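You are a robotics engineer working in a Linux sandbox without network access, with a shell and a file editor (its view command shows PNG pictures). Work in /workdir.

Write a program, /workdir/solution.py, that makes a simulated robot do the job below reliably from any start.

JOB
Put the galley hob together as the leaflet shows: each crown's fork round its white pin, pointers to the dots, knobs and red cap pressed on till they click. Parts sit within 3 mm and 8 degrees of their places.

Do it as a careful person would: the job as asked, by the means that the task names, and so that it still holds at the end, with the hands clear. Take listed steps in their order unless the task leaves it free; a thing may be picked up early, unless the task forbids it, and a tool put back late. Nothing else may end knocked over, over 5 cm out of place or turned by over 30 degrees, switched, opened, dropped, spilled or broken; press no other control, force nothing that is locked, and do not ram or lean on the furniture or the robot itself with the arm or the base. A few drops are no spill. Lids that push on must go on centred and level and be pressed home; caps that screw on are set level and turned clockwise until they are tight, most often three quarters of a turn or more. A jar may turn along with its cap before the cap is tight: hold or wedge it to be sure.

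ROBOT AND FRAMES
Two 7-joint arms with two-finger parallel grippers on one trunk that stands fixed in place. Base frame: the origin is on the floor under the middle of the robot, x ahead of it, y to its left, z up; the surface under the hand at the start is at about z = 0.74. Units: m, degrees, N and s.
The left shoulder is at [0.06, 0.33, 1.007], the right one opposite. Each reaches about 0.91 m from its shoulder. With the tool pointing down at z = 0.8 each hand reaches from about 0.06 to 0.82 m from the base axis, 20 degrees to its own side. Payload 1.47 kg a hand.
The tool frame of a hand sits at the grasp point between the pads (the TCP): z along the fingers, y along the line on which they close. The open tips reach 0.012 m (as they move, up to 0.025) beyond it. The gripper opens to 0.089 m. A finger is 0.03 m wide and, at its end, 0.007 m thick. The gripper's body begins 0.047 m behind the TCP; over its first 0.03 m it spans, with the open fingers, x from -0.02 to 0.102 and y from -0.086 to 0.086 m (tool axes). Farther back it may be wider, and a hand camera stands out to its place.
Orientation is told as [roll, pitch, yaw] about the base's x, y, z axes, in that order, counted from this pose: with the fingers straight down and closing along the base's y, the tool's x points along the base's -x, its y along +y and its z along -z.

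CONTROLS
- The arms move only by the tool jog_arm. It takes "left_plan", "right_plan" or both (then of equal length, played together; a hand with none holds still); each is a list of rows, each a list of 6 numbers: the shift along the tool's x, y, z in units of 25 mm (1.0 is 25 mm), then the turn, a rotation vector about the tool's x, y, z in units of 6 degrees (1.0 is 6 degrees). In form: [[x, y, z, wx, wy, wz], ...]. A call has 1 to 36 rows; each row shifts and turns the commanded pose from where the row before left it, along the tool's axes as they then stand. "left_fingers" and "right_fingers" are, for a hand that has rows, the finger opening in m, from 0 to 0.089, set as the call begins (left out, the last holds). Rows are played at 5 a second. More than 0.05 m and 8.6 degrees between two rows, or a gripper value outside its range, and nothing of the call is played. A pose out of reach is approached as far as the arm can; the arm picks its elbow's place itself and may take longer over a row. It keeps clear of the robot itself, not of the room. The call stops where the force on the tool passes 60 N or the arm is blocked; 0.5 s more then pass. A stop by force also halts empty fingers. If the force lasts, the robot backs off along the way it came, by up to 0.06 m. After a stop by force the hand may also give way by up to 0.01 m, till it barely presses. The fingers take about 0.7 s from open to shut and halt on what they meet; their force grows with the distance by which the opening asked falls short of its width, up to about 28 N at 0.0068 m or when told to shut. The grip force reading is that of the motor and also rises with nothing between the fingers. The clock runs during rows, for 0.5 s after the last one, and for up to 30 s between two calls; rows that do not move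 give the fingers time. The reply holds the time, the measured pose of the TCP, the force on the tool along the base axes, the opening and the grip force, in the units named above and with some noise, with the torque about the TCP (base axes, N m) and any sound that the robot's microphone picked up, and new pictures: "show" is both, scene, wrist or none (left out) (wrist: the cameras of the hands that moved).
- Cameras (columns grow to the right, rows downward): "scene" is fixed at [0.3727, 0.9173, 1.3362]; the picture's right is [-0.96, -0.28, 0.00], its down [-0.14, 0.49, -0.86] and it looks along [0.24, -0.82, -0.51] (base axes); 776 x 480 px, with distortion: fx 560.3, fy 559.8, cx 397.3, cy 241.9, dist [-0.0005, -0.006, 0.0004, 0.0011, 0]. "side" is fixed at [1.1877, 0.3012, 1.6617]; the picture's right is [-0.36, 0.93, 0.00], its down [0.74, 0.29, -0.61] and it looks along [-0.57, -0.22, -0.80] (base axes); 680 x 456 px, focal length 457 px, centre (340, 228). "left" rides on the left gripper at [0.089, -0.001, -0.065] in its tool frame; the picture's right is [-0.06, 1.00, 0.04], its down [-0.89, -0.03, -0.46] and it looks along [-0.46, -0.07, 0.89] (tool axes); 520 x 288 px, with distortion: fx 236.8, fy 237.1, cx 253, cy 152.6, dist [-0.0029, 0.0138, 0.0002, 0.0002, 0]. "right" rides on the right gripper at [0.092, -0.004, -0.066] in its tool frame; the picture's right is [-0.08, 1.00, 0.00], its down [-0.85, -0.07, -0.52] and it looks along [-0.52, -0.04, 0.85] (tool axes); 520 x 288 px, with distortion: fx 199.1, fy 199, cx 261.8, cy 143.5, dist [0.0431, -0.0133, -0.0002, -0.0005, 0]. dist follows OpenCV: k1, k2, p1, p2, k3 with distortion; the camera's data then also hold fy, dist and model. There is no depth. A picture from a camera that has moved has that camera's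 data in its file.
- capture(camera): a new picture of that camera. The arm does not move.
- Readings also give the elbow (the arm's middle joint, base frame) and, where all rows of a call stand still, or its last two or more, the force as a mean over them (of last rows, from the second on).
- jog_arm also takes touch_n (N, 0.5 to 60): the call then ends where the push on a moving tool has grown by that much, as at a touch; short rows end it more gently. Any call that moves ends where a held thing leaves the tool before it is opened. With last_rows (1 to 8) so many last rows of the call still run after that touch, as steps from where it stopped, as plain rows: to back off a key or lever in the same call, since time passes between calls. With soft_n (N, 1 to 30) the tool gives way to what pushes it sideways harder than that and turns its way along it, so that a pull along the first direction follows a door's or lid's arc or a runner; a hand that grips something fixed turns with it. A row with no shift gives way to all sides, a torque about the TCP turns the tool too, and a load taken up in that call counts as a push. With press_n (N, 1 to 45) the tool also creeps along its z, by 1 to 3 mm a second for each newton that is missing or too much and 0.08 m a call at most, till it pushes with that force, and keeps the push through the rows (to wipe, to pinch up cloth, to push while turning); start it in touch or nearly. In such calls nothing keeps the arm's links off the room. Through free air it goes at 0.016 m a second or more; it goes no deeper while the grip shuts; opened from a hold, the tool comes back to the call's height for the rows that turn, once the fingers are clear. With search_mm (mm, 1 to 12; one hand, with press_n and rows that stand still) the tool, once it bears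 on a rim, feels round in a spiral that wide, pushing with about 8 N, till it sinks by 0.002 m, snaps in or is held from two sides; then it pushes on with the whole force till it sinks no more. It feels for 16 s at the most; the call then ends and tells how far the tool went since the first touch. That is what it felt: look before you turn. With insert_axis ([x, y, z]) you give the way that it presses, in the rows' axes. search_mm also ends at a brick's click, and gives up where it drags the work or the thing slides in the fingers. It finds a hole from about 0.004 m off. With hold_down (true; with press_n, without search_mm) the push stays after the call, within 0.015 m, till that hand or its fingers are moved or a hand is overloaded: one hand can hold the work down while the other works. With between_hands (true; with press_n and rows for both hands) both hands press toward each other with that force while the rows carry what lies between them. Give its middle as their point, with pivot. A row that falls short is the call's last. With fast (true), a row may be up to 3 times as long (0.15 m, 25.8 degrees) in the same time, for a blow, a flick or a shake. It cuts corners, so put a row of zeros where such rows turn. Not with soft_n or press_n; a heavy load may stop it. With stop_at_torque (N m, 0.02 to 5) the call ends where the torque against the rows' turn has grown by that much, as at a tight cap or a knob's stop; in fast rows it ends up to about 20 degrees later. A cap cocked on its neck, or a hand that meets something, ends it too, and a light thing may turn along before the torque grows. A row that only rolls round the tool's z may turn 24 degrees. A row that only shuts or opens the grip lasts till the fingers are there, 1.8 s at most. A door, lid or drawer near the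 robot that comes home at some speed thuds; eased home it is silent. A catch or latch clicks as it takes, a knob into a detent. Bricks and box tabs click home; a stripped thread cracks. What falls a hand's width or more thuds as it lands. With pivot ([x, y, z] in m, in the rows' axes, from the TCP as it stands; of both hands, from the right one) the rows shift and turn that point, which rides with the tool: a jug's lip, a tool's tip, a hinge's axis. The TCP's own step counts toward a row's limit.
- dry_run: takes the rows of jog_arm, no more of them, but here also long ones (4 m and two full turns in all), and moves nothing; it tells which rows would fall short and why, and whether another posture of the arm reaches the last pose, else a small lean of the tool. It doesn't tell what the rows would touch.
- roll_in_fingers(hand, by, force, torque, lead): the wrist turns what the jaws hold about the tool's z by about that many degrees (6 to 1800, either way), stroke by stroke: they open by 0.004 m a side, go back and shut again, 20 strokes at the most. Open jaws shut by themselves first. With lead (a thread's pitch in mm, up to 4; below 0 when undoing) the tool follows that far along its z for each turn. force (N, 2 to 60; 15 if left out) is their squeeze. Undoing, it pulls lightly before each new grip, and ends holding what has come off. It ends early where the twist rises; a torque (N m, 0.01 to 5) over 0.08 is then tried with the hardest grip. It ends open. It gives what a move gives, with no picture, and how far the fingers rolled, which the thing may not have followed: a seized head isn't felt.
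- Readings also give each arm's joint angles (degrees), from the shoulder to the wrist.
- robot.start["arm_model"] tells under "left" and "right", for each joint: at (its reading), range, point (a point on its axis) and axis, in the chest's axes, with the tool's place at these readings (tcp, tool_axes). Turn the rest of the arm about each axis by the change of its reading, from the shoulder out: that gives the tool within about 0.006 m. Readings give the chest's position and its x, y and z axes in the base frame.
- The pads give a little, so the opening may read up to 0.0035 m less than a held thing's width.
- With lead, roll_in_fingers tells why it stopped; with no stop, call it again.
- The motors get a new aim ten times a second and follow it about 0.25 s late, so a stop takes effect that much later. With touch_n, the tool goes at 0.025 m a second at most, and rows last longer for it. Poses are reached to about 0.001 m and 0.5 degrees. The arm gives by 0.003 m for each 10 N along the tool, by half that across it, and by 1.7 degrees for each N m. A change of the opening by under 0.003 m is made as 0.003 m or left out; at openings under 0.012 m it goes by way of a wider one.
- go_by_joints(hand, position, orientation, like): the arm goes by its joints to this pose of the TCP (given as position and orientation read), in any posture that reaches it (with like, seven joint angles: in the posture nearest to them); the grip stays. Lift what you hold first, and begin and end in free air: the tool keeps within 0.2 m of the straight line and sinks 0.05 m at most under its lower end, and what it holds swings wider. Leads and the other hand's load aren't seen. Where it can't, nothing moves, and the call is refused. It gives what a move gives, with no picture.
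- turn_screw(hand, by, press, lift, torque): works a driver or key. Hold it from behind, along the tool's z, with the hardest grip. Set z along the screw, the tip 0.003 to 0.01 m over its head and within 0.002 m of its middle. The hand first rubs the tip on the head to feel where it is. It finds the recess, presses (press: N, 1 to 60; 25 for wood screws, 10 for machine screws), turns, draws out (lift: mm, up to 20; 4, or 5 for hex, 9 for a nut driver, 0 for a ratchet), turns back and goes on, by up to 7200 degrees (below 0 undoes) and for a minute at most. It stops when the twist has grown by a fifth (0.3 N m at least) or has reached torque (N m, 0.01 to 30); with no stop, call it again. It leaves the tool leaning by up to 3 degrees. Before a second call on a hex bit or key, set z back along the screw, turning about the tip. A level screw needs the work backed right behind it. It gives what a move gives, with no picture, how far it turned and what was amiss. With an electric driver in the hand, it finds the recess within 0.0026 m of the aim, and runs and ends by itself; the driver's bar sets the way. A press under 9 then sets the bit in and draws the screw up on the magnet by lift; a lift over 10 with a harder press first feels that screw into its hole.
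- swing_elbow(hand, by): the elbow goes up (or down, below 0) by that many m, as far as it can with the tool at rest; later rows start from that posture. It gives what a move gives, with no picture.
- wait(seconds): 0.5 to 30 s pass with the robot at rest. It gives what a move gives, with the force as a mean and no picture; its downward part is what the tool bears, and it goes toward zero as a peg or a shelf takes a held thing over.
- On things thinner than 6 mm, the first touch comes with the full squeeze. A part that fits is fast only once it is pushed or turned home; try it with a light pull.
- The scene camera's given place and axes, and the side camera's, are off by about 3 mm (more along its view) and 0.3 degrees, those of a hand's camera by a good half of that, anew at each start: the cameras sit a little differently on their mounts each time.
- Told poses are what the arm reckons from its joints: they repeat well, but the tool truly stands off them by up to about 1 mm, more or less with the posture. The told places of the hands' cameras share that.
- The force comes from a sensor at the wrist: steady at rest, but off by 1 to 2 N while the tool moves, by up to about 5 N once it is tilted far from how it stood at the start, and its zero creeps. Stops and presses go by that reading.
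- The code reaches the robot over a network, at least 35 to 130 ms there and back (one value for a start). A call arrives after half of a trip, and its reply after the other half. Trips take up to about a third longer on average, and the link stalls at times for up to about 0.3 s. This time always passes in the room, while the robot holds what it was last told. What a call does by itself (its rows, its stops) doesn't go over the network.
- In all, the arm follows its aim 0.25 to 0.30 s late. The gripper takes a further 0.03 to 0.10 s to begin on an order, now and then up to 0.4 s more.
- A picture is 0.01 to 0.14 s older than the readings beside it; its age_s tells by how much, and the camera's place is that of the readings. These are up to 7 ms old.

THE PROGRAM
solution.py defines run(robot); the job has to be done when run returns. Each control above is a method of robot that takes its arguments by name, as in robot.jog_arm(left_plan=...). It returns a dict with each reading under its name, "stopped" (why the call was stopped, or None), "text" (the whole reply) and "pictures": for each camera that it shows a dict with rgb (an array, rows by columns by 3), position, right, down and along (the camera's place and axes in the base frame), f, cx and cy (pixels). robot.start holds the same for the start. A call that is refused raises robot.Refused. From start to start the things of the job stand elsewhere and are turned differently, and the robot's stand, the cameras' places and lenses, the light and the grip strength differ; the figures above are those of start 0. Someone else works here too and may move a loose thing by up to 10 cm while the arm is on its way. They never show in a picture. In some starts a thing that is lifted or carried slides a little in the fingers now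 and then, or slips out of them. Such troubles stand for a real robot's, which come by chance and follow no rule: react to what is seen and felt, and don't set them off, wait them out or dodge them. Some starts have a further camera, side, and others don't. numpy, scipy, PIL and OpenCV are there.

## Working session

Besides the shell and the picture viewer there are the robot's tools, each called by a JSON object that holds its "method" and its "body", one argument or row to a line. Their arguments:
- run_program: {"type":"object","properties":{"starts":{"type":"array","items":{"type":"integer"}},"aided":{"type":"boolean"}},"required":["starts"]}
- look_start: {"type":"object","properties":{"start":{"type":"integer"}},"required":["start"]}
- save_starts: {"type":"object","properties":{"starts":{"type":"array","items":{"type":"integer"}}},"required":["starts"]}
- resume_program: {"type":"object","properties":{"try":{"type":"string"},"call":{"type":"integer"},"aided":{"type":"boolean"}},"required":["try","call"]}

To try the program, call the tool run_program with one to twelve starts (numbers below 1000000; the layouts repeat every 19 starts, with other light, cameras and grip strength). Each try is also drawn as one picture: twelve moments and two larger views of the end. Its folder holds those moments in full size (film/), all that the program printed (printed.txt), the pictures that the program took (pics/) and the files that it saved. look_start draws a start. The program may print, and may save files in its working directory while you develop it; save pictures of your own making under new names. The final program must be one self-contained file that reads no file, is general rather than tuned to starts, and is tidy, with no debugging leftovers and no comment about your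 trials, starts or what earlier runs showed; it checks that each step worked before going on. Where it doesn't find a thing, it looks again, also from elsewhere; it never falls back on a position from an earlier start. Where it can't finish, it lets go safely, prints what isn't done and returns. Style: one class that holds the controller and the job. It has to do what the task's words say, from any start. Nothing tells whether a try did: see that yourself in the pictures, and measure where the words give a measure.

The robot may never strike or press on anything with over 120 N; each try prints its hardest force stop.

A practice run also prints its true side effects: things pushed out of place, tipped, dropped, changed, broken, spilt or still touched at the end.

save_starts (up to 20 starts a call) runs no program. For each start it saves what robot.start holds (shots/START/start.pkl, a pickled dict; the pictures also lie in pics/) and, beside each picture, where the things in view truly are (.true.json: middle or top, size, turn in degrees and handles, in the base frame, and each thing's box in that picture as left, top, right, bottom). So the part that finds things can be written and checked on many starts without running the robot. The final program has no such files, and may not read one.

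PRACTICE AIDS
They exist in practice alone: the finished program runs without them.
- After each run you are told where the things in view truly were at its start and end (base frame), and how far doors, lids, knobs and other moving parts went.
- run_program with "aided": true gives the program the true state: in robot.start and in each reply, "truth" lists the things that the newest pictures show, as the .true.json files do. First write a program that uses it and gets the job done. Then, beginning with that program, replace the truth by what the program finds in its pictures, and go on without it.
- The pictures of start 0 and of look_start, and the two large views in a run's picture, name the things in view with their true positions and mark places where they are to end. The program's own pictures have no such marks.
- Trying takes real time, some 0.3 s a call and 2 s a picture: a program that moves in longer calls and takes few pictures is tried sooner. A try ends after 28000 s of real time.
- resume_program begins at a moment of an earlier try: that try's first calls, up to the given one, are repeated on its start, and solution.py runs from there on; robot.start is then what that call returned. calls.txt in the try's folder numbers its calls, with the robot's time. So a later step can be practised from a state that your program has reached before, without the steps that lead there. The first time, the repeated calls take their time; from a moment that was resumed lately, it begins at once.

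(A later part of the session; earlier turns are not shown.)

```bash
cd /workdir && cat src/f_job.py
```

```text
# ----------------------------------------------------------------------------------- the job

# The leaflet's steps: label, kind, and the seat in the hob's frame (mm) with its bearing.
STEPS = [("large crown", "large crown", (BURNER_X, BURNER_Y, 1.1), 180),
         ("small crown", "small crown", (BURNER_X, -BURNER_Y, 1.1), 180),
         ("large cap", "large cap", (BURNER_X, BURNER_Y, 18), 0),
         ("small cap", "small cap", (BURNER_X, -BURNER_Y, 18), 0),
         ("left pan support", "pan support", (BURNER_X, BURNER_Y, 0), 0),
         ("right pan support", "pan support", (BURNER_X, -BURNER_Y, 0), 0),
         ("left knob", "knob", (SPINDLE_X, BURNER_Y, 3), 0),
         ("right knob", "knob", (SPINDLE_X, -BURNER_Y, 3), 0),
         ("red cap", "red cap", (SPINDLE_X, 0, 3), 0)]

# Flat spots of the hob's top (mm) where a part can be set down and taken again.
LAYBYS = [(-92, 155, 0), (-92, -155, 0), (-92, 49, 0), (-92, -49, 0)]

REGRASP_COST = 3.0
STILL = [0.0] * 6
TABLE_GUESS = 0.74
TRIES_PER_PART = 12


class HobFitter:
    """Works with one hand at a time, while the other waits beside the table."""

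    def __init__(self, robot):
        self.robot = robot
        self.reply = robot.start
        self.hand = "left"
        self.lens = {hand: np.eye(4) for hand in SIDE}
        self.hobs, self.hob_lost = {}, True
        self.scale, self.hob_solids, self.furniture = 1.0, [], []
        self.aims = {}
        self.parts = [SimpleNamespace(label=label, frame=None, lost=True, pressed=False, done=False)
                      for label, *_ in STEPS]
        self.held, self.in_hand, self.grip = None, None, 0.0
        self.sounds = ""

    # ------------------------------------------------------------------------------ moving

    def read(self, name):
        return self.reply[f"{self.hand}_{name}"]

    @property
    def tool(self):
        turn = Rotation.from_euler("xyz", self.read("orientation"), degrees=True)
        return pose(self.read("position"), turn.as_matrix() @ FINGERS_DOWN)

    @property
    def aim(self):
        """The commanded pose, which the arm follows in steps of 1 mm and half a degree."""
        lag = inverse(self.tool) @ self.aims.get(self.hand, self.tool)
        return self.tool @ pose(np.clip(lag[:3, 3], -0.0005, 0.0005),
                                rot(np.clip(rotvec(lag), -0.3, 0.3)))

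    @property
    def hob(self):
        return self.hobs[self.hand]

    @property
    def board_height(self):
        return self.hob[2, 3] - HOB_HEIGHT * MM * self.scale - 0.002

    @property
    def clicked(self):
        """Whether the part in work has snapped on, and has not popped off since."""
        return self.sounds.rfind("snap") > self.sounds.rfind("pop")

    def path(self, waypoints, step):
        """Poses at most a step apart, with the wrist turning the way that its range allows."""
        def coordinates(tool, wrist):
            slant, heading = split(tool)
            near = bearing(tool[:3, 3] - SHOULDER[self.hand]) + SIDE[self.hand] * wrist
            return np.array([*tool[:3, 3], *slant, near + wrap(heading - near)])

        poses, start = [], coordinates(self.aim, self.read("joint angles")[6])
        for goal in waypoints:
            end = coordinates(goal, posture(self.hand, goal)[0][6])
            if length((end - start)[:2]) < 0.05 and abs(wrap(end[6] - start[6])) < 12:
                end[6] = start[6] + wrap(end[6] - start[6])
            count = int(max(length((end - start)[:3]) / step, length((end - start)[3:]) / 7.5)) + 1
            poses += [pose(at[:3], rot(at[3:6]) @ tool_axes(at[6]))
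                      for at in np.linspace(start, end, count + 1)]
            start = end
        return poses[1:]

    def jog(self, rows, opening=None, **options):
        """Plays rows. True if they ran to their end."""
        options[f"{self.hand}_plan"] = rows
        if opening is not None:
            options[f"{self.hand}_fingers"] = float(np.clip(opening, 0, WIDE_OPEN))
        self.reply = self.robot.jog_arm(**options)
        self.sounds += str(self.reply.get("heard", ""))
        if self.reply["stopped"] or "press_n" in options:
            self.aims[self.hand] = self.tool
        if self.held and self.read("gripper_width") < self.grip - 0.006:
            self.held.frame, self.held = self.tool @ self.in_hand, None
            raise RuntimeError("it slipped out of the fingers")
        return not self.reply["stopped"]

    def move(self, *waypoints, step=0.04, look=False, **options):
        poses = [self.aim] + self.path(waypoints, step)
        changes = [inverse(start) @ end for start, end in zip(poses, poses[1:])]
        rows = [np.r_[change[:3, 3] / 0.025, rotvec(change) / 6].tolist() for change in changes]
        rows += [STILL] * 2 * look
        self.aims[self.hand] = waypoints[-1]
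        for first in range(0, len(rows), 36):
            if look and first + 36 >= len(rows):
                options["show"] = "wrist"
            if not self.jog(rows[first:first + 36], **options):
                log("      stop", self.read("contact_force"), goal=waypoints[-1], at=self.tool, q=self.read("joint angles"))  # dev
                return False
        log("      move", goal=waypoints[-1], at=self.tool, q=self.read("joint angles"))  # dev
        return True

    def travel(self, goal, opening=None, look=False):
        """Goes up, across and down to a goal, no higher than it takes to clear everything."""
        start, step = self.tool, 0.022 if self.held else 0.04
        points = hand_points(round(max(opening or 0, self.read("gripper_width")), 2))
        if self.held:
            points = np.vstack([points, apply(self.in_hand, skin(self.held.kind.solids, 0.01))])
        obstacles = self.obstacles(self.held)
        for height in min(start[2, 3], goal[2, 3]) + np.arange(0, 0.2, 0.012):
            corners = [shifted(end, UP * max(height - end[2, 3], 0)) for end in (start, goal)]
            crossing = self.path(corners, 0.02)[len(self.path(corners[:1], 0.02)):]
            if all(clearance(apply(tool, points), obstacles, 0.014) >= 0.014
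                   and not self.exposure(apply(tool, points)) for tool in crossing):
                break
        if apart(start, corners[0]) > 0.002:
            self.move(corners[0], step=step)
        self.raise_elbow()
        if not self.move(corners[1], goal, step=step, opening=opening, look=look):
            raise RuntimeError("the arm was stopped on its way")

    def raise_elbow(self):
        """Brings the arm back to its elbow-up posture, if it has drifted and the hand is high."""
        tool = self.tool
        if abs(self.read("joint angles")[2]) > 35 and tool[2, 3] > 0.88 and not self.held:
            with suppress(self.robot.Refused):
                self.reply = self.robot.go_by_joints(
                    hand=self.hand, position=self.read("position"),
                    orientation=self.read("orientation"), like=posture(self.hand, tool)[0].tolist())

    def park(self):
        side = SIDE[self.hand]
        lifted = shifted(self.tool, UP * max(0.93 - self.tool[2, 3], 0))
        self.move(lifted, pose([0.38, 0.55 * side, 1.03], tool_axes(35 * side)))
        self.raise_elbow()

    def use(self, hand):
        if hand != self.hand:
            self.park()
            self.hand = hand

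    # ----------------------------------------------------------------------------- looking

    def view(self):
        """The newest picture of the working hand's camera."""
        picture = self.reply["pictures"][self.hand]
        axes = np.array([picture["right"], picture["down"], picture["along"]]).T
        told = pose(picture["position"], Rotation.from_matrix(axes).as_matrix())
        view = SimpleNamespace(
            hand=self.hand, told=told, camera=told @ self.lens[self.hand],
            image=cv2.GaussianBlur(np.asarray(picture["rgb"], np.float32), (0, 0), 0.7),
            focal=np.array([picture["f"], picture.get("fy", picture["f"])]),
            centre=np.array([picture["cx"], picture["cy"]]),
            distortion=np.array(picture.get("dist", [0] * 5)))
        view.free = np.pad(np.ones(np.subtract(view.image.shape[:2], 8), np.uint8), 4)
        blot(view.free, view, draw_fingers(self.read("gripper_width")), self.tool, 4)
        keep(self, view, picture)  # dev
        return view

    def camera_mount(self, hand):
        """The camera's place and line of sight in the tool's frame."""
        start = self.robot.start
        picture = start["pictures"][hand]
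        axes = Rotation.from_euler("xyz", start[f"{hand}_orientation"], degrees=True).as_matrix()
        offset = np.subtract(picture["position"], start[f"{hand}_position"])
        return np.array([offset, picture["along"]]) @ axes @ FINGERS_DOWN

    def look(self, point, distance, turn=0, lean=30):
        """A view of a point, from as near to the wished side and lean as is easy and clear."""
        place, sight = self.camera_mount(self.hand)
        azimuth = bearing(point - SHOULDER[self.hand])
        choices = sorted(product(range(-120, 121, 15), range(-10, 66, 5), (0, 0.03, 0.07, 0.14)),
                         key=lambda c: abs(c[0] - turn) / 3 + abs(c[1] - lean) + 500 * c[2])
        for turn, lean, back in choices:
            axes = tool_axes(azimuth + turn, lean)
            tool = pose(point - axes @ (place + sight * (distance + back)), axes)
            points = apply(tool, hand_points(WIDE_OPEN))
            if (strain(self.hand, tool) < 1 and not self.exposure(points)
                    and clearance(points, self.obstacles()) >= 0.02):
                self.travel(tool, WIDE_OPEN, look=True)
                return self.view()
        raise RuntimeError("no view of it is within reach")

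    def look_round(self, point, distance=0.2):
        """Three views of a point, beginning on the side that the hand is turned to."""
        side = 1 if SIDE[self.hand] * self.read("joint angles")[6] > 0 else -1
        return [self.look(point, distance, turn * side, lean)
                for turn, lean in ((75, 0), (0, 30), (-75, 0))]

    def survey(self, shift=0.0):
        """Views of the whole work from above."""
        views = []
        for hand in sorted(SIDE, key=lambda hand: hand != self.hand):
            self.use(hand)
            for column in range(6, 0, -1) if hand == "left" else range(-5, 1):
                near = column % 2
                point = np.array([0.70 - 0.14 * near + shift, 0.12 * column + shift, TABLE_GUESS])
                turn = -bearing(point - SHOULDER[hand])
                views.append(self.look(point, 0.35, turn, 30 - 5 * near))
        return views

    def measure_hob(self, views, frame, scale):
        """Fits the hob's pose and size together with the error in each camera's mounting."""
        solids, scales = draw_hob(scale), []
        for hand in sorted(SIDE, key=lambda hand: hand != self.hand):
            self.use(hand)
            own = [view for view in views if view.hand == hand]
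            for x, y, distance, turn, lean in ((0, 0, 0.26, 0, 30), (-0.03, 0.04, 0.21, 75, 5),
                                               (-0.06, 0.04, 0.19, 0, 0),
                                               (-0.03, 0.04, 0.21, -75, 5),
                                               (0.03, 0.09, 0.18, 0, 25)):
                own.append(self.look(apply(frame, [x, y * SIDE[hand], 0]), distance, turn, lean))
            own = self.without_parts(own)

            def placing(view, by):
                camera = view.told @ nudged(np.eye(4), by[7:])
                return inverse(camera) @ resized(frame, by)

            found = fit(own, solids, placing, [5, 5, 5, 0.1, 0.1, 1, 1, 2, 2, 2, 0.25, 0.25, 0.25],
                        [8, 6, 4, 3, 3, 2, 2, 1.5, 1.5])
            self.hobs[hand], self.lens[hand] = nudged(frame, found), nudged(np.eye(4), found[7:])
            scales.append(scale * (1 + found[6] / 100))
            log("calibrated", hand, found, scales)  # dev
        for view in views:
            view.camera = view.told @ self.lens[view.hand]
        self.set_scale(np.mean(scales))

    def set_scale(self, scale):
        board = -HOB_HEIGHT * scale
        self.scale, self.hob_solids = scale, draw_hob(scale)
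        self.furniture = [block((-175, 150), (-410, 410), (board - 50, board - 3)),
                          block((-300, 500), (-900, 900), (board - 200, board - BOARD_THICKNESS))]
        kinds = draw_kinds(scale)
        for part, (_, name, seat, turn) in zip(self.parts, STEPS):
            part.kind, part.seat = kinds[name], pose(np.array(seat) * MM * scale, rot(UP * turn))

    def without_parts(self, views):
        """Copies of views in which the parts are masked out."""
        masked = [SimpleNamespace(**{**vars(view), "free": view.free.copy()}) for view in views]
        for view, part in product(masked, self.located()):
            blot(view.free, view, part.kind.solids, part.frame)
        return masked

    def located(self):
        return [part for part in self.parts if part.frame is not None]

    def follow_hob(self, views):
        """The hob's pose as these views show it. If it has slid, the whole kit is taken along."""
        masked = self.without_parts(views)
        slid = fit_pose(masked, self.hob_solids, self.hob, [6, 6, 0.01, 0.01, 0.01, 2],
                        [14, 10, 7, 5, 3])
        results = []
        for start, bonus in ((self.hob, 0.05), (slid, 0)):
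            frame = fit_pose(masked, self.hob_solids, start, [1, 1, 0.5, 0.03, 0.03, 0.2],
                             [3, 2, 1.5])
            results.append((agreement(masked, self.hob_solids, frame, 1.3)[0] + bonus, frame))
        score, frame = max(results, key=lambda result: result[0])
        log("  hob", (frame - self.hob)[:3, 3] / MM, rotvec(frame @ inverse(self.hob))[2], results[0][0], results[1][0], truth_hob(self, frame))  # dev
        if score < 0.25:
            self.hob_lost = True
            raise RuntimeError("the hob is not where it was")
        turn = rot(UP * rotvec(frame @ inverse(self.hob)))
        slide = pose(axes=turn)
        slide[:2, 3] = (frame[:3, 3] - turn @ self.hob[:3, 3])[:2]
        self.hobs = {hand: slide @ hob for hand, hob in self.hobs.items()}
        for part in self.located():
            part.frame = slide @ part.frame
        return frame

    def matches(self, views, kinds, floors):
        """Poses at which overhead views show parts on floors of these heights, the best first."""
        found = []
        for kind, floor in product(kinds, floors):
            for guess in part_guesses(kind, *overhead(views, floor + 0.65 * kind.height), floor):
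                near = nearest_views(views, middle(kind, guess), 3)
                frame, score = match_part(near, kind, guess)
                if score > 0.2:
                    found.append((score * min(len(near) / 2, 1), kind, frame))
        for score, kind, frame in sorted(found, key=lambda match: -match[0]): log("match", kind.name, frame, score, truth_error(self, kind, frame))  # dev
< truncated lines 293-377 >
...0]
        results = [tried(0 * downward, [0.7, 0.7, 0.7, 0.3, 1, 1], [3, 2, 2], 0)]
        results += [tried(slide * downward, [0.7, 0.7, 1.5, 0.3, 1, 1], [4, 3, 2, 2], 0.08)
                    for slide in (2.5, 5, 7.5)]
        results += [tried(np.eye(6)[4] * pivot, [1.5, 0.7, 1.5, 1.5, 6, 3], [8, 5, 3, 2, 2], 0.15)
                    for pivot in (-24, -12, 0, 12, 24)]
        score, by = max(results, key=lambda result: result[0])
        log("  in hand", results[0][0], score, by)  # dev
        if score < 0.25:
            raise RuntimeError("it has turned in the fingers")
        self.in_hand = placed(by)
        self.held.frame = tool @ self.in_hand
        log("    held", truth_error(self, kind, self.held.frame))  # dev

    def is_seated(self, part, views):
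        frame = part.frame
        if apart(frame, self.hob @ part.seat) > 0.03:
            return False
        offset = inverse(self.follow_hob(views) @ part.seat) @ frame
        part.frame = frame
        turn = wrap(bearing(offset[:3, 0]), part.kind.symmetry) if part.kind.symmetry else 0
        log("  SEATED?", part.label, offset[:3, 3] / MM, tilt(offset), turn)  # dev
        return (length(offset[:2, 3]) < 0.0028 and abs(offset[2, 3]) < 0.004 and tilt(offset) < 5
                and abs(turn) < 6)

    # ---------------------------------------------------------------------------- planning

    def obstacles(self, but=None):
        if not self.hobs:
            return []
        return [(self.hob_solids, self.hob), (self.furniture, self.hob)] + [
            (part.kind.solids, part.frame) for part in self.located() if part is not but]

    def exposure(self, points):
        """How deep points reach into the space beside and behind the kit, where things stand."""
        if not self.hobs:
            return 0.0
        x, y, z = apply(inverse(self.hob), points).T
        return np.max(np.maximum(np.abs(y) - 0.45, x - 0.17), initial=0.0, where=z < 0.09)

    def grasp_cost(self, hand, tool, stance, obstacles):
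        """How awkward a grasp is: infinite if it is out of reach or the hand has no room."""
        cost = strain(hand, tool) if tool[2, 2] < -0.3 else np.inf
        if cost == np.inf:
            return cost
        width, lean = stance.hold.width, abs(stance.lean) / 20
        opening = round(width + 0.016, 3)
        points = apply(tool, hand_points(opening) + UP * (tip_reach(width) - tip_reach(opening)))
        gap = clearance(points, obstacles, 0.006)
        if gap < 0.001:
            return np.inf
        return (cost + min(lean, lean ** 2) + 400 * (0.006 - gap) + 4 * tool[2, 1] ** 2
                + 30 * self.exposure(points) + 40 * abs(stance.shift or 0))

    def grasp_table(self, part, choices, tool_at):
        """Per hand, the costs by turn and stance of the tool poses that a function gives."""
        obstacles = self.obstacles(part)
        table = {hand: np.full((len(TURNS), len(choices)), np.inf) for hand in SIDE}
        for (i, turn), (j, stance) in product(enumerate(TURNS), enumerate(choices)):
            tool = tool_at(stance, turn)
            for hand in SIDE if tool is not None else ():
                table[hand][i, j] = self.grasp_cost(hand, tool, stance, obstacles)
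        return table

    def plan(self, part):
        """The hand, grasp and destination of the next transfer: to the seat, or to a lay-by."""
        kind, choices = part.kind, stances(part.kind, tilt(part.frame))
        spins = [i for i, turn in enumerate(TURNS) if turn % (kind.symmetry or 1) == 0]
        options = []

        def picking(stance, turn):
            if turn in stance.hold.turns and not fouls_fork(kind, stance, turn):
                return part.frame @ grasp(stance, turn)

        def seating(stance, turn):
            if stance.shift is None and turn in stance.hold.turns and turn in stance.hold.seating:
                return self.hob @ part.seat @ grasp(stance, turn)

        def resting(stance, turn):
            if stance.shift is None or can_pick[choices.index(stance)]:
                return self.hob @ layby @ touchdown(kind, turn, stance.lean) @ grasp(stance, turn)

        def offer(puts, place, spin, remaining):
            for hand in SIDE:
                costs = picks[hand] + np.roll(puts[hand], -spin, 0)
                i, j = np.unravel_index(np.argmin(costs), costs.shape)
                landing = touchdown(kind, TURNS[i], choices[j].lean)
                options.append(SimpleNamespace(
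                    cost=costs[i, j] + remaining + 0.3 * (hand != self.hand), hand=hand,
                    width=choices[j].hold.width, grasp=grasp(choices[j], TURNS[i]),
                    info=(TURNS[i], choices[j].lean, choices[j].shift, kind.holds.index(choices[j].hold)),  # dev
                    place=place @ pose(axes=rot(UP * TURNS[spin])) @ landing, final=not remaining))

        def least(table):
            return min(costs.min() for costs in table.values())

        picks, seats = (self.grasp_table(part, choices, tool_at) for tool_at in (picking, seating))
        can_pick = np.isfinite(list(picks.values())).any((0, 1))
        for spin in spins:
            offer(seats, part.seat, spin, 0)
        detour = least(picks) + least(seats) + REGRASP_COST
        for layby in self.free_laybys(part) if min(o.cost for o in options) > detour else ():
            rests = self.grasp_table(part, choices, resting)
            for spin in range(len(TURNS)):
                onward = min((np.roll(rests[hand], -spin, 0) + np.roll(seats[hand], -last, 0)).min()
                             for hand, last in product(SIDE, spins))
                offer(rests, layby, spin, REGRASP_COST + onward)
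        best = min(options, key=lambda option: option.cost)
        log("  plan", part.label, best.hand, best.info, best.final, best.place, best.cost)  # dev
        if best.cost == np.inf:
            raise RuntimeError("no grasp of it is within reach")
        return best

    def free_laybys(self, part):
        ring = lathe([(part.kind.radius / MM + 10, 8), (10, 8)]).points
        places = [pose(np.array(layby) * MM * self.scale) for layby in LAYBYS]
        return [place for place in places if part.kind.family != "support"
                and clearance(apply(self.hob @ place, ring), self.obstacles(part)) > 0.004]

    # ---------------------------------------------------------------------------- handling

    def backed_off(self, tool, distance):
        """The tool drawn upward along the faces of its pads."""
        return shifted(tool, unit(UP - tool[:3, 1] * tool[2, 1]) * distance)

    def pick(self, part, plan, views):
        kind = part.kind
        self.travel(self.backed_off(part.frame @ plan.grasp, 0.04), plan.width + 0.016, look=True)
        view = self.view()
        seen = fit_pose([view], kind.solids, part.frame, [3, 3, 0.3, 0.3, 0.3, 2], [5, 3, 2])
        score = agreement([view], kind.solids, seen)[0]
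        log("  last look", (seen - part.frame)[:3, 3] / MM, score)  # dev
        if score < 0.35 or apart(seen, part.frame) > 0.003:
            raise RuntimeError("it has been moved")
        part.frame = fit_pose(views + [view] * 2, kind.solids, part.frame, [1, 1, 1, 1, 1, 1], [2, 1.5])
        log("  joint", truth_error(self, kind, part.frame))  # dev
        goal = part.frame @ plan.grasp
        if not any(self.move(goal, step=step, touch_n=5) for step in (0.004, 0.002)):
            if apart(self.tool, goal) > 0.004:
                raise RuntimeError("the fingers met something on the way to it")
            self.move(self.backed_off(self.tool, 0.001))
        self.jog([STILL], opening=0)
        log("  gripped", (self.read("gripper_width") - plan.width) / MM, self.read("contact_force"))  # dev
        if abs(self.read("gripper_width") - plan.width + 0.001) > 0.0035:
            self.jog([STILL], opening=plan.width + 0.016)
            raise RuntimeError("the fingers did not close on it")
        self.held, self.in_hand, self.grip = part, inverse(self.tool) @ part.frame, plan.width
        self.in_hand[1, 3] = inverse(plan.grasp)[1, 3]
        if (not self.move(self.backed_off(self.tool, 0.02), step=0.003, touch_n=7)
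                and self.read("contact_force")[2] < -5):
            self.release()
            raise RuntimeError("it is held fast")

    def put(self, part, plan):
        """Carries the held part to its destination and lowers it until it rests there."""
        entry = part.kind.travel + 0.002 if plan.final else 0.004
        lift = UP * (entry + 0.012)
        goal = self.hob @ plan.place @ inverse(self.in_hand)
        self.travel(shifted(goal, lift), look=True)
        for attempt in range(6):
            view, expected = self.view(), goal
            self.measure_held(view)
            goal = self.follow_hob([view]) @ plan.place @ inverse(self.in_hand)
            change = inverse(expected) @ goal
            if attempt % 2 or length(change[:3, 3]) < 0.003 and length(rotvec(change)) < 3:
                self.move(shifted(goal, UP * entry), step=0.004, touch_n=6)
                log("  entry", truth_error(self, part.kind, self.tool @ self.in_hand))  # dev
                self.move(shifted(goal, UP * entry), shifted(goal, -UP * 0.008), step=0.001,
                          touch_n=3)
                log("  touched", (self.tool - goal)[:3, 3] / MM, self.read("contact_force"), truth_error(self, part.kind, goal @ self.in_hand))  # dev
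                if plan.final and self.tool[2, 3] - goal[2, 3] > 0.003:
                    self.push(8, -UP, search_mm=3)
                    self.push(1, -UP)
                    log("  searched", (self.tool - goal)[:3, 3] / MM, self.read("contact_force"), truth_error(self, part.kind, goal @ self.in_hand))  # dev
                if not plan.final or self.tool[2, 3] - goal[2, 3] < 0.003:
                    return
                self.move(shifted(self.aim, UP * 0.012), step=0.006)
            self.move(shifted(goal, lift), step=0.008, look=True)
        raise RuntimeError("it did not go into its seat")

    def push(self, force, direction, **options):
        axis = unit(direction) @ self.tool[:3, :3]
        self.jog([STILL] * 8, press_n=force, insert_axis=axis.tolist(), **options)

    def push_until_click(self):
        """Presses down harder and harder until the click is heard or the part slides in the grip.

        The arm bends outward under load and would shove the hob away, so the push is slanted
        against that, by as much as the force on the tool shows to be needed.
        """
        start = self.tool
        direction = 0.3 * level(bearing(SHOULDER[self.hand] - start[:3, 3])) - UP
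        for force in (12, 26, 36, 45):
            if self.clicked or self.held and start[2, 3] - self.tool[2, 3] > 0.002:
                break
            self.push(force, direction)
            reaction = np.array(self.read("contact_force"))
            log("  pressed", force, self.clicked, (self.tool - start)[:3, 3] / MM, reaction, direction)  # dev
            self.push(1, direction)
            direction[:2] += np.clip(0.55 * reaction[:2] / force, -0.15, 0.15)

    def press_home(self, part):
        """Presses on the top of a knob or the red cap with the fingertips together."""
        top = apply(part.frame, UP * part.kind.height)
        points, obstacles = hand_points(0.0), self.obstacles(part)
        tools = [pose(top, tool_axes(turn, lean)) @ pose(-UP * tip_reach(0))
                 for lean, turn in product((0, 4, 8), TURNS)]
        tool = min(tools, key=lambda tool: strain(self.hand, tool) + (180 - tilt(tool)) / 2
                   - 200 * clearance(apply(tool, points), obstacles, 0.01))
        self.travel(shifted(tool, UP * 0.015), 0)
        self.move(shifted(tool, -UP * 0.005), step=0.002, touch_n=4)
        log("  on top", (self.tool - tool)[:3, 3] / MM)  # dev
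        self.push_until_click()
        self.move(shifted(self.tool, UP * 0.02))
        part.pressed = True

    def release(self):
        part, self.held = self.held, None
        part.frame = self.tool @ self.in_hand
        self.jog([STILL], opening=self.read("gripper_width") + 0.012)
        self.move(self.backed_off(self.aim, 0.035), step=0.012)

    def put_back(self, origin):
        """Returns the held part to where it was taken from."""
        self.travel(shifted(origin, UP * 0.02))
        self.move(shifted(origin, -UP * 0.005), step=0.002, touch_n=4)
        self.release()

    # ------------------------------------------------------------------------- the sequence

    def advance(self, part):
        """Measures a part and, unless it is seated, moves it a stage on."""
        if self.hob_lost:
            self.find_kit()
        if not part.lost and apart(part.frame, self.hob @ part.seat) > 0.02:
            with suppress(RuntimeError):
                self.use(self.plan(part).hand)
        views = not part.lost and self.measure(part) or self.search(part)
        snaps = part.kind.family in ("knob", "button")
        if self.is_seated(part, views) or self.clicked:
            part.done = not snaps or self.clicked or part.pressed
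            part.frame = self.hob @ part.seat
            if not part.done:
                self.press_home(part)
            return
        plan = self.plan(part)
        if plan.hand != self.hand:
            self.use(plan.hand)
            return
        self.pick(part, plan, views)
        origin, part.pressed = part.frame @ inverse(self.in_hand), False
        try:
            self.sounds = ""
            self.put(part, plan)
            if plan.final and snaps:
                self.push_until_click()
            self.release()
        finally:
            if self.held:
                self.put_back(origin)

    def fit_part(self, part):
        """Works on a part until it is seen in its seat. False if the tries run out."""
        self.sounds = ""
        if skip(part): return True  # dev
        for _ in range(TRIES_PER_PART):
            try:
                self.advance(part)
            except (RuntimeError, self.robot.Refused) as setback:
                print(f"{part.label}: {setback}")
                part.lost = True
            if part.done:
                break
        return part.done

    def run(self):
        try:
            for self.hand in SIDE:
                self.park()
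            for part in self.parts:
                if not self.fit_part(part):
                    break
        finally:
            with suppress(RuntimeError, self.robot.Refused):
                if self.held:
                    self.move(shifted(self.tool, -UP * 0.2), step=0.004, touch_n=4)
                    self.release()
            self.park()
            missing = [part.label for part in self.parts if not part.done]
            print("Not fitted: " + ", ".join(missing) if missing else "The hob is put together.")


def run(robot):
    HobFitter(robot).run()
```

```bash
cd /workdir && sed -n 290,380p src/f_job.py
```

```text
                if score > 0.2:
                    found.append((score * min(len(near) / 2, 1), kind, frame))
        for score, kind, frame in sorted(found, key=lambda match: -match[0]): log("match", kind.name, frame, score, truth_error(self, kind, frame))  # dev
        return [match[1:] for match in sorted(found, key=lambda match: -match[0])]

    def is_vacant(self, kind, frame):
        """Whether no known part already accounts for a match."""
        return all(
            length((middle(part.kind, part.frame) - middle(kind, frame))[:2])
            > 0.7 * (kind.radius + part.kind.radius) for part in self.located()
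            if (part.kind.family == "support") == (kind.family == "support"))

    def find_kit(self):
        """Finds and measures the hob, and notes where the loose parts lie."""
        for shift in (0, 0.04, -0.04):
            views = self.survey(shift)
            found = find_hob(views, TABLE_GUESS + 0.052)
            if found:
                break
        else:
            raise RuntimeError("the hob was not found")
        self.hobs, self.hob_lost = dict.fromkeys(SIDE, found[0]), False
        self.set_scale(found[1])
        for part in self.parts:
            part.frame, part.lost = self.hob @ part.seat if part.done else None, not part.done
        self.measure_hob(views, *found)
        for view in views:
            blot(view.free, view, self.hob_solids[:1], self.hob, 1)
        kinds = {part.kind.name: part.kind for part in self.parts if part.lost}
        for kind, frame in self.matches(views, kinds.values(), [self.board_height]):
            takers = [part for part in self.parts if part.lost and part.kind is kind]
            if takers and self.is_vacant(kind, frame):
                takers[0].frame, takers[0].lost = frame, False
        for left, right in combinations(self.parts, 2):
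            if left.kind is right.kind and not (left.done or right.lost):
                right.frame, left.frame = sorted([left.frame, right.frame], key=lambda f: f[1, 3])

    def measure(self, part):
        """Measures a part's pose from close by. Gives the views, or None if it is not there."""
        kind = part.kind
        distance = 0.23 if kind.family == "support" else 0.19
        views = self.look_round(middle(kind, part.frame), distance)
        frame, score = match_part(views, kind, part.frame, thorough=True)
        log("  measured", part.label, self.hand, frame, score, truth_error(self, kind, frame))  # dev
        if score < FAIR_MATCH:
            return None
        part.frame, part.lost = frame, False
        return views

    def search(self, part):
        """Looks for a part around its last place, and then over the whole table."""
        for wide in (False, True)[part.frame is None:]:
            if wide:
                views = self.survey(np.random.uniform(-0.03, 0.03))
            else:
                views = self.look_round(np.append(part.frame[:2, 3], TABLE_GUESS), 0.33)
            part.frame = None
            floors = self.board_height, self.hob[2, 3]
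            candidates = [frame for kind, frame in self.matches(views, [part.kind], floors)
                          if self.is_vacant(kind, frame)
                          or apart(frame, self.hob @ part.seat) < 0.03]
            for part.frame in candidates[:3]:
                self.use(self.nearest_hand(part.frame))
                with suppress(RuntimeError):
                    if views := self.measure(part):
                        return views
            part.frame = None
        raise RuntimeError("it was not found")

    def nearest_hand(self, frame):
        return min(SIDE, key=lambda hand: (length(frame[:3, 3] - SHOULDER[hand])
                                           - 0.05 * (hand == self.hand)))

    def measure_held(self, view):
        """Updates the held part's pose in the fingers."""
        kind, tool = self.held.kind, self.tool
        centre = pose(apply(inverse(self.in_hand), UP * tip_reach(self.grip) * 0.75))

        def placed(by):
            return nudged(self.in_hand @ centre, by) @ inverse(centre)

        def tried(start, spread, reaches, handicap):
            by = start + fit([view], kind.solids,
                             lambda view, by: inverse(view.camera) @ tool @ placed(start + by),
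                             spread, reaches)
            return agreement([view], kind.solids, tool @ placed(by), 1.3)[0] - handicap, by

        downward = np.r_[-tool[2, :3], 0, 0, 0]
        results = [tried(0 * downward, [0.7, 0.7, 0.7, 0.3, 1, 1], [3, 2, 2], 0)]
        results += [tried(slide * downward, [0.7, 0.7, 1.5, 0.3, 1, 1], [4, 3, 2, 2], 0.08)
                    for slide in (2.5, 5, 7.5)]
```

```bash
cd /workdir && cat src/c_fit.py src/d_find.py
```

```text
# ------------------------------------------------------------------- outlines in pictures

def project(view, points):
    """Pixels of points that are given in the camera's frame."""
    depth = np.maximum(points[..., 2], 0.01)
    x = np.clip(points[..., 0] / depth, -4, 4)
    y = np.clip(points[..., 1] / depth, -4, 4)
    k1, k2, p1, p2, k3 = view.distortion
    r2 = np.minimum(x * x + y * y, 2.6)
    gain = 1 + r2 * (k1 + r2 * (k2 + r2 * k3))
    u = x * gain + 2 * p1 * x * y + p2 * (r2 + 2 * x * x)
    v = y * gain + 2 * p2 * x * y + p1 * (r2 + 2 * y * y)
    return np.stack([u, v], -1) * view.focal + view.centre


def pixels(view, points):
    """Pixels of points that are given in the base frame."""
    return project(view, apply(inverse(view.camera), points))


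def sample(image, where):
    where = where.astype(np.float32)
    return cv2.remap(image, where[..., 0], where[..., 1], cv2.INTER_LINEAR)


def is_free(mask, where):
    column, row = np.round(where).astype(int).T
    inside = (column >= 0) & (column < mask.shape[1]) & (row >= 0) & (row < mask.shape[0])
    return inside & (mask[row * inside, column * inside] > 0)


def blot(mask, view, solids, frame, margin=3):
    """Clears the mask where these solids show in the view."""
    to_camera = inverse(view.camera) @ frame
    for solid in solids:
        points = apply(to_camera, solid.points)
        if points[:, 2].max() > 0.02:
            hull = cv2.convexHull(np.round(project(view, points)).astype(np.int32))
            cv2.fillConvexPoly(mask, hull, 0)
            cv2.polylines(mask, [hull], True, 0, 2 * margin + 1)


def shade(colours, look):
    """How much each colour resembles a look, on a logarithmic scale."""
    red, green, blue = (colours[..., channel] + 12 for channel in range(3))
    if look == "brass":
        return np.log((red + green) / (2 * blue))
    if look == "red":
        return np.log(red / green)
    brightness = np.log(red + green + blue)
    return brightness if look == "light" else -brightness


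def outline(view, solids, to_camera, spacing):
    """Points on the visible outline of a drawing: per look, (3-D points, pixels, normals)."""
    hulls = []
    for solid in solids:
        if solid.look is None:
            continue
        points = apply(to_camera, solid.points)
        flat = solid.high[2] - solid.low[2] < 1e-6
        facing = to_camera[:3, 2] @ unit(points.mean(0)) * (-1 if solid.low[2] >= 0 else 1)
        if points[:, 2].min() < 0.03 or (flat and facing < 0.3):
            continue
        where = project(view, points)
        if (where.max(0) < 0).any() or (where.min(0) > view.free.shape[::-1]).any():
            continue
        order = cv2.convexHull(where.astype(np.float32), returnPoints=False)[:, 0]
        order = np.append(order, order[0])
        sides = np.diff(where[order], axis=0)
        lengths = np.hypot(*sides.T) + 1e-9
        normals = sides[:, ::-1] * [1, -1] / lengths[:, None]
        hulls.append((solid, flat, solid.points[order], where[order], lengths, normals))
    found = {}
    for solid, flat, corners, where, lengths, normals in hulls:
        run = np.append(0, np.cumsum(lengths))
        count = max(8, int(run[-1] / spacing))
        at = (np.arange(count) + 0.5) * run[-1] / count
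        side = np.searchsorted(run, at) - 1
        share = ((at - run[side]) / lengths[side])[:, None]
        points = corners[side] + share * (corners[side + 1] - corners[side])
        spots = project(view, apply(to_camera, points))
        keep = is_free(view.free, spots)
        for other, other_flat, _, rim, _, outward in hulls:
            clear = (rim.min(0) > where.max(0)).any() or (rim.max(0) < where.min(0)).any()
            if not (other is solid or flat or other_flat or clear):
                keep &= (spots @ outward.T - (rim[:-1] * outward).sum(1)).max(1) > 1.0
        found.setdefault(solid.look, []).append(np.c_[points, spots, normals[side]][keep])
    joined = {look: np.vstack(rows) for look, rows in found.items()}
    return {look: (rows[:, :3], rows[:, 3:5], rows[:, 5:]) for look, rows in joined.items()
            if len(rows)}


def find_edges(view, look, spots, normals, reach):
    """Offsets (pixels along the normals) and strengths (0 to 1) of the nearest fitting edges."""
    half = int(2 * reach) + 1
    steps = np.arange(-half - 4, half + 5) * 0.5
    profile = sample(view.image, spots[:, None] + steps[:, None] * normals[:, None])
    slope = np.linalg.norm(profile[:, 5:-3] - profile[:, 3:-5], axis=2)
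    likeness = shade(profile, look)
    contrast = likeness[:, :-8] - likeness[:, 8:]
    expected, opposite = {"any": (0.6, 0.6), "glossy": (1, 0.5)}.get(look, (1, 0))
    contrast = np.maximum(contrast * expected, -contrast * opposite)
    before, peak, after = slope[:, :-2], slope[:, 1:-1], slope[:, 2:]
    sharp = peak / (profile[:, 5:-5].mean(2) + 12)
    strength = (peak >= before) * (peak > after) * np.minimum(contrast[:, 1:-1], 2.5 * sharp)
    steps = steps[5:-5]
    best = np.argmax(np.tanh(strength / 0.6) * np.exp(-(steps / reach) ** 2), axis=1)
    pick = np.arange(len(best)), best
    bend = np.minimum(before[pick] - 2 * peak[pick] + after[pick], -1e-6)
    fraction = np.clip(0.5 * (before[pick] - after[pick]) / bend, -0.5, 0.5)
    strength = strength[pick] ** 2
    return steps[best] + 0.5 * fraction, strength / (strength + 0.12 ** 2)


def fit(views, solids, placing, spread, reaches, start=None, spacing=2.0):
    """Adjusts parameters until a drawing's outline lies on the edges in the views.

    placing(view, parameters) gives the drawing's frame in the camera's, and spread says how far
    each parameter is expected to lie from zero.
    """
    spread = np.asarray(spread, float)
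    values = np.zeros(len(spread)) if start is None else np.array(start, float)
    for reach in reaches:
        slopes, offsets, weights = [], [], []
        for view in views:
            to_camera = placing(view, values)
            found = outline(view, solids, to_camera, spacing)
            if not found:
                continue
            varied = np.array([placing(view, values + step) for step in np.eye(len(values)) / 50])
            for look, (points, spots, normals) in found.items():
                offset, strength = find_edges(view, look, spots, normals, reach)
                moved = points @ varied[:, :3, :3].transpose(0, 2, 1) + varied[:, None, :3, 3]
                slopes.append(((project(view, moved) - spots) * normals).sum(2).T * 50)
                offsets.append(offset)
                weights.append(strength)
        if not slopes:
            break
        slopes, offsets, weights = np.vstack(slopes), np.hstack(offsets), np.hstack(weights)
        change = np.zeros(len(values))
        for width in np.maximum(reach * np.array([0.7, 0.4, 0.25]), 0.45):
            weight = weights / (1 + ((offsets - slopes @ change) / width) ** 2) / (2 * width) ** 2
            change = np.linalg.solve((slopes.T * weight) @ slopes + np.diag(spread ** -2),
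                                     slopes.T @ (weight * offsets) - values / spread ** 2)
        values = values + change
    return values


def agreement(views, solids, frame, tolerance=1.0):
    """Share of a drawing's visible outline that lies on edges, and the number of points seen."""
    marks = []
    for view in views:
        for look, (_, spots, normals) in outline(view, solids, inverse(view.camera) @ frame,
                                                 1.5).items():
            offset, strength = find_edges(view, look, spots, normals, 2 * tolerance)
            marks.extend(strength * np.exp(-0.5 * (offset / tolerance) ** 2))
    return (float(np.mean(marks)) if marks else 0.0), len(marks)


def fit_pose(views, solids, frame, spread, reaches):
    change = fit(views, solids, lambda view, by: inverse(view.camera) @ nudged(frame, by),
                 spread, reaches)
    return nudged(frame, change)


# --------------------------------------------------------------------------- finding things

CLEAR_MATCH, FAIR_MATCH = 0.65, 0.48
CELL = 0.002
MAP_X, MAP_Y = np.arange(0.30, 1.0, CELL), np.arange(-0.85, 0.95, CELL)


def overhead(views, height):
    """The views blended into one picture of a level plane, and where that is covered."""
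    plane = np.stack(np.meshgrid(MAP_X, MAP_Y, [height], indexing="ij"), -1)[:, :, 0]
    total, weights = 0, 0
    for view in views:
        where = pixels(view, plane)
        rays = plane - view.camera[:3, 3]
        steepness = rays[..., 2] ** 2 / (rays ** 2).sum(-1)
        feather = np.minimum(cv2.distanceTransform(view.free, cv2.DIST_L2, 3) / 30, 1) ** 2
        weight = (sample(feather, where) * steepness ** 8).astype(np.float32)
        total = total + sample(view.image, where) * weight[..., None]
        weights = weights + weight
    return total / np.maximum(weights, 1e-9)[..., None], weights > 1e-6


def peaks(response, count, floor, gap):
    """Map cells of the highest local maxima."""
    size = int(gap / CELL) * 2 + 1
    highest = cv2.dilate(response, np.ones((size, size), np.uint8))
    cells = np.argwhere((response >= highest) & (response > floor))
    return cells[np.argsort(-response[tuple(cells.T)])[:count]]


def disc_response(picture, covered, look, radius):
    """How much each cell is the middle of a disc of this look and radius."""
    likeness = cv2.GaussianBlur(shade(picture, look), (0, 0), 0.7)
    valid = cv2.erode(covered.astype(np.uint8), np.ones((5, 5), np.uint8))
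    contrasts = []
    for angle in range(0, 360, 20):
        inner, outer = (tuple(np.round(level(angle)[:2] * r / CELL).astype(int))
                        for r in (radius * 0.9 - 0.003, radius * 1.05 + 0.004))
        step = np.roll(likeness, inner, (0, 1)) - np.roll(likeness, outer, (0, 1))
        contrasts.append(np.tanh(step / 0.3) * np.roll(valid, outer, (0, 1)))
    return (np.sort(contrasts, axis=0)[:14].mean(0) * valid).astype(np.float32)


def hob_guesses(view, height):
    """Poses and sizes at which the hob's rubber feet match dark spots in a view."""
    picture, covered = overhead([view], height)
    cells = peaks(disc_response(picture, covered, "dark", 0.009), 20, 0.35, 0.012)
    spots = MAP_X[cells[:, 0]] + 1j * MAP_Y[cells[:, 1]]
    pattern = np.array([complex(*grommet) for grommet in GROMMETS]) * MM
    guesses = []
    for (p, q), (a, b) in product(combinations(spots, 2), product(pattern, repeat=2)):
        gain = (q - p) / (b - a) if abs(b - a) > 0.14 else 0
        if 0.8 < abs(gain) < 1.2 and gain.real > 0:
            origin = p - gain * a
            misses = np.abs((origin + gain * pattern)[:, None] - spots).min(1)
            frame = pose([origin.real, origin.imag, height - 0.004],
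                         rot(UP * np.angle(gain, deg=True)))
            guesses.append((np.exp(-(misses / 0.005) ** 2).sum(), frame, abs(gain), view))
    return sorted(guesses, key=lambda guess: -guess[0])[:1]


def find_hob(views, height):
    """The hob's pose and size from overhead views, or None."""
    guesses = [guess for view in views for guess in hob_guesses(view, height) if guess[0] > 3.5]
    best, best_score = None, 0.5
    for _, frame, scale, view in sorted(guesses, key=lambda guess: -guess[0])[:3]:
        near = nearest_views(views, frame[:3, 3], 5)
        eye = view.camera[:3, 3]
        depths = [pose(eye + (frame[:3, 3] - eye) * gain, frame[:3, :3] * scale * gain)
                  for gain in np.arange(0.88, 1.121, 0.015)]
        solids = draw_hob(1)
        start = max(depths, key=lambda sized: agreement(near, solids, sized, 2.0)[0])
        change = fit(near, solids, lambda view, by: inverse(view.camera) @ resized(start, by),
                     [5, 5, 5, 0.1, 0.1, 2, 2], [5, 4, 3, 3])
        found = resized(start, change)
        score = agreement(near, solids, found, 2.0)[0]
        if score > best_score:
            scale = length(found[:3, 0])
            best, best_score = (pose(found[:3, 3], found[:3, :3] / scale), scale), score
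    return best


def nearest_views(views, point, count):
    showing = [view for view in views if is_free(view.free, pixels(view, point[None]))[0]]
    return sorted(showing, key=lambda view: length(view.camera[:3, 3] - point))[:count]


def part_guesses(kind, picture, covered, floor):
    """Upright poses at which an overhead picture suggests a part standing at this height."""
    if kind.family == "support":
        darkness = shade(picture, "dark")
        bars = np.tanh(cv2.morphologyEx(darkness, cv2.MORPH_TOPHAT, np.ones((11, 11))) / 0.3)
        half, turns = int(1.5 * kind.radius / CELL), range(0, 90, 3)
        responses = []
        for turn in turns:
            stencil = np.zeros((2 * half + 1,) * 2, np.float32)
            for solid in transformed(kind.solids, rot(UP * turn)):
                corners = np.round(solid.points[:, 1::-1] / CELL + half).astype(np.int32)
                cv2.fillConvexPoly(stencil, cv2.convexHull(corners), 1)
            halo = cv2.dilate(stencil, np.ones((15, 15))) - cv2.dilate(stencil, np.ones((7, 7)))
            responses.append(cv2.filter2D(bars * covered, -1,
                                          stencil / stencil.sum() - halo / halo.sum()))
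        response, turn = np.max(responses, 0), np.array(turns)[np.argmax(responses, 0)]
    else:
        response = disc_response(picture, covered, kind.look, kind.radius)
        turn = np.zeros(response.shape)
    return [pose([MAP_X[i], MAP_Y[j], floor], rot(UP * turn[i, j]))
            for i, j in peaks(response, 6, 0.22, max(kind.radius, 0.02))]


def match_part(views, kind, guess, thorough=False):
    """The pose near a guess that fits the views best, and its score.

    A thorough match also tries the part on its side and upside down. A part counts as level
    unless another attitude fits clearly better.
    """
    centre = pose(UP * kind.height * 0.6)
    solids = [solid._replace(points=solid.points - centre[:3, 3]) for solid in kind.solids]
    body = solids[:3] if kind.family == "crown" else solids

    def spun(frame, angle):
        return frame @ pose(axes=rot(UP * angle))

    def score(frame):
        return likelihood(views, kind, frame @ inverse(centre))

    def merit(frame):
        return score(frame) - 0.07 * (tilt(frame) > 4) - 0.07 * (tilt(frame) > 100)

    def settle(angle, directions, play):
        spread, upright = [6, 6, 6, play, play, 15], rot(UP * bearing(guess[:3, 0]))
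        starts = [spun(pose(middle(kind, guess), rot(level(direction) * angle) @ upright), spin)
                  for direction in np.arange(directions) * 360 / directions
                  for spin in (range(0, 360, 40) if kind.family == "knob" else [0])]
        starts += [guess @ centre] * (play > 1 and not angle)
        rough = [fit_pose(views, body, start, spread, [7, 5, 3]) for start in starts]
        results = []
        for frame in sorted(rough, key=score)[-2:]:
            frame = fit_pose(views, body, frame, spread, [4, 3, 2])
            if kind.family == "crown":
                frame = spun(frame, fork_direction(views, kind, frame @ inverse(centre)))
            results.append(fit_pose(views, solids, frame, spread, [2, 1.5, 1.5]))
        return max(results, key=score)

    if kind.family == "support":
        best = settle(0, 1, 3)
    else:
        best, tipped = settle(0, 1, 0.01), settle(0, 1, 15)
        if tilt(tipped) > 4 or score(tipped) > score(best) + 0.05:
            best = max(best, tipped, key=merit)
        for angle, directions in [(35, 6), (90, 8), (135, 6), (180, 1)] * thorough:
            if score(best) < CLEAR_MATCH or kind.family == "button":
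                best = max(best, settle(angle, directions, 15), key=merit)
    if not kind.symmetry:
        best = pose(best[:3, 3], rot(swing(UP, best[:3, 2])) @ rot(UP * bearing(best[:3, 2])))
    return best @ inverse(centre), score(best)


def fork_direction(views, kind, frame):
    """Angle about a crown's axis at which two brass prongs stand out from its rim."""
    angles = np.arange(0, 360, 2)
    prong = (kind.solids[-1].low + kind.solids[-1].high) / 2
    probes = np.array([[prong[0] + out, prong[1] * side, prong[2]]
                       for side in (1, -1, 0, 2.1, -2.1) for out in (0, 0.002, 0.004)])
    points = apply(frame, np.array([probes @ rot(UP * angle).T for angle in angles]))
    total = np.zeros(len(angles))
    for view in views:
        where = pixels(view, points)
        brass = shade(sample(view.image, where), "brass").reshape(len(angles), 5, 3).mean(2)
        total += (brass[:, :2].min(1) - brass[:, 2:].mean(1)) * is_free(view.free, where[:, 7])
    return angles[np.argmax(total)]


def bore_evidence(views, kind, frame):
    """From -1 to 1: whether the red cap shows its bore underneath, and none on top."""
    ring = np.array([level(angle) for angle in range(0, 360, 45)]) * kind.radius
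    votes = []
    for view, (height, sign) in product(views, ((0, 1), (kind.height, -1))):
        face = apply(frame, UP * height)
        facing = sign * frame[:3, 2] @ unit(face - view.camera[:3, 3])
        where = pixels(view, apply(frame, np.array([ring * 0.15, ring * 0.65]) + UP * height))
        if facing > 0.3 and is_free(view.free, where[0]).all():
            inner, outer = shade(sample(view.image, where), "dark").mean(1)
            votes.append(sign * np.clip((inner - outer - 0.07) / 0.07, -1, 1))
    return float(np.mean(votes)) if votes else 0.0


def likelihood(views, kind, frame):
    """From 0 to about 1: how well a part at this pose explains the views."""
    score, count = agreement(views, kind.solids, frame, 0.8)
    if kind.family == "knob":
        pointer, seen = agreement(views, kind.solids[-1:], frame, 0.8)
        score = 0.65 * score + 0.35 * (pointer if seen else 0.6 * score)
    if kind.family == "button":
        score += 0.1 * (bore_evidence(views, kind, frame) - 1)
    return score * min(1.0, count / 30)
```

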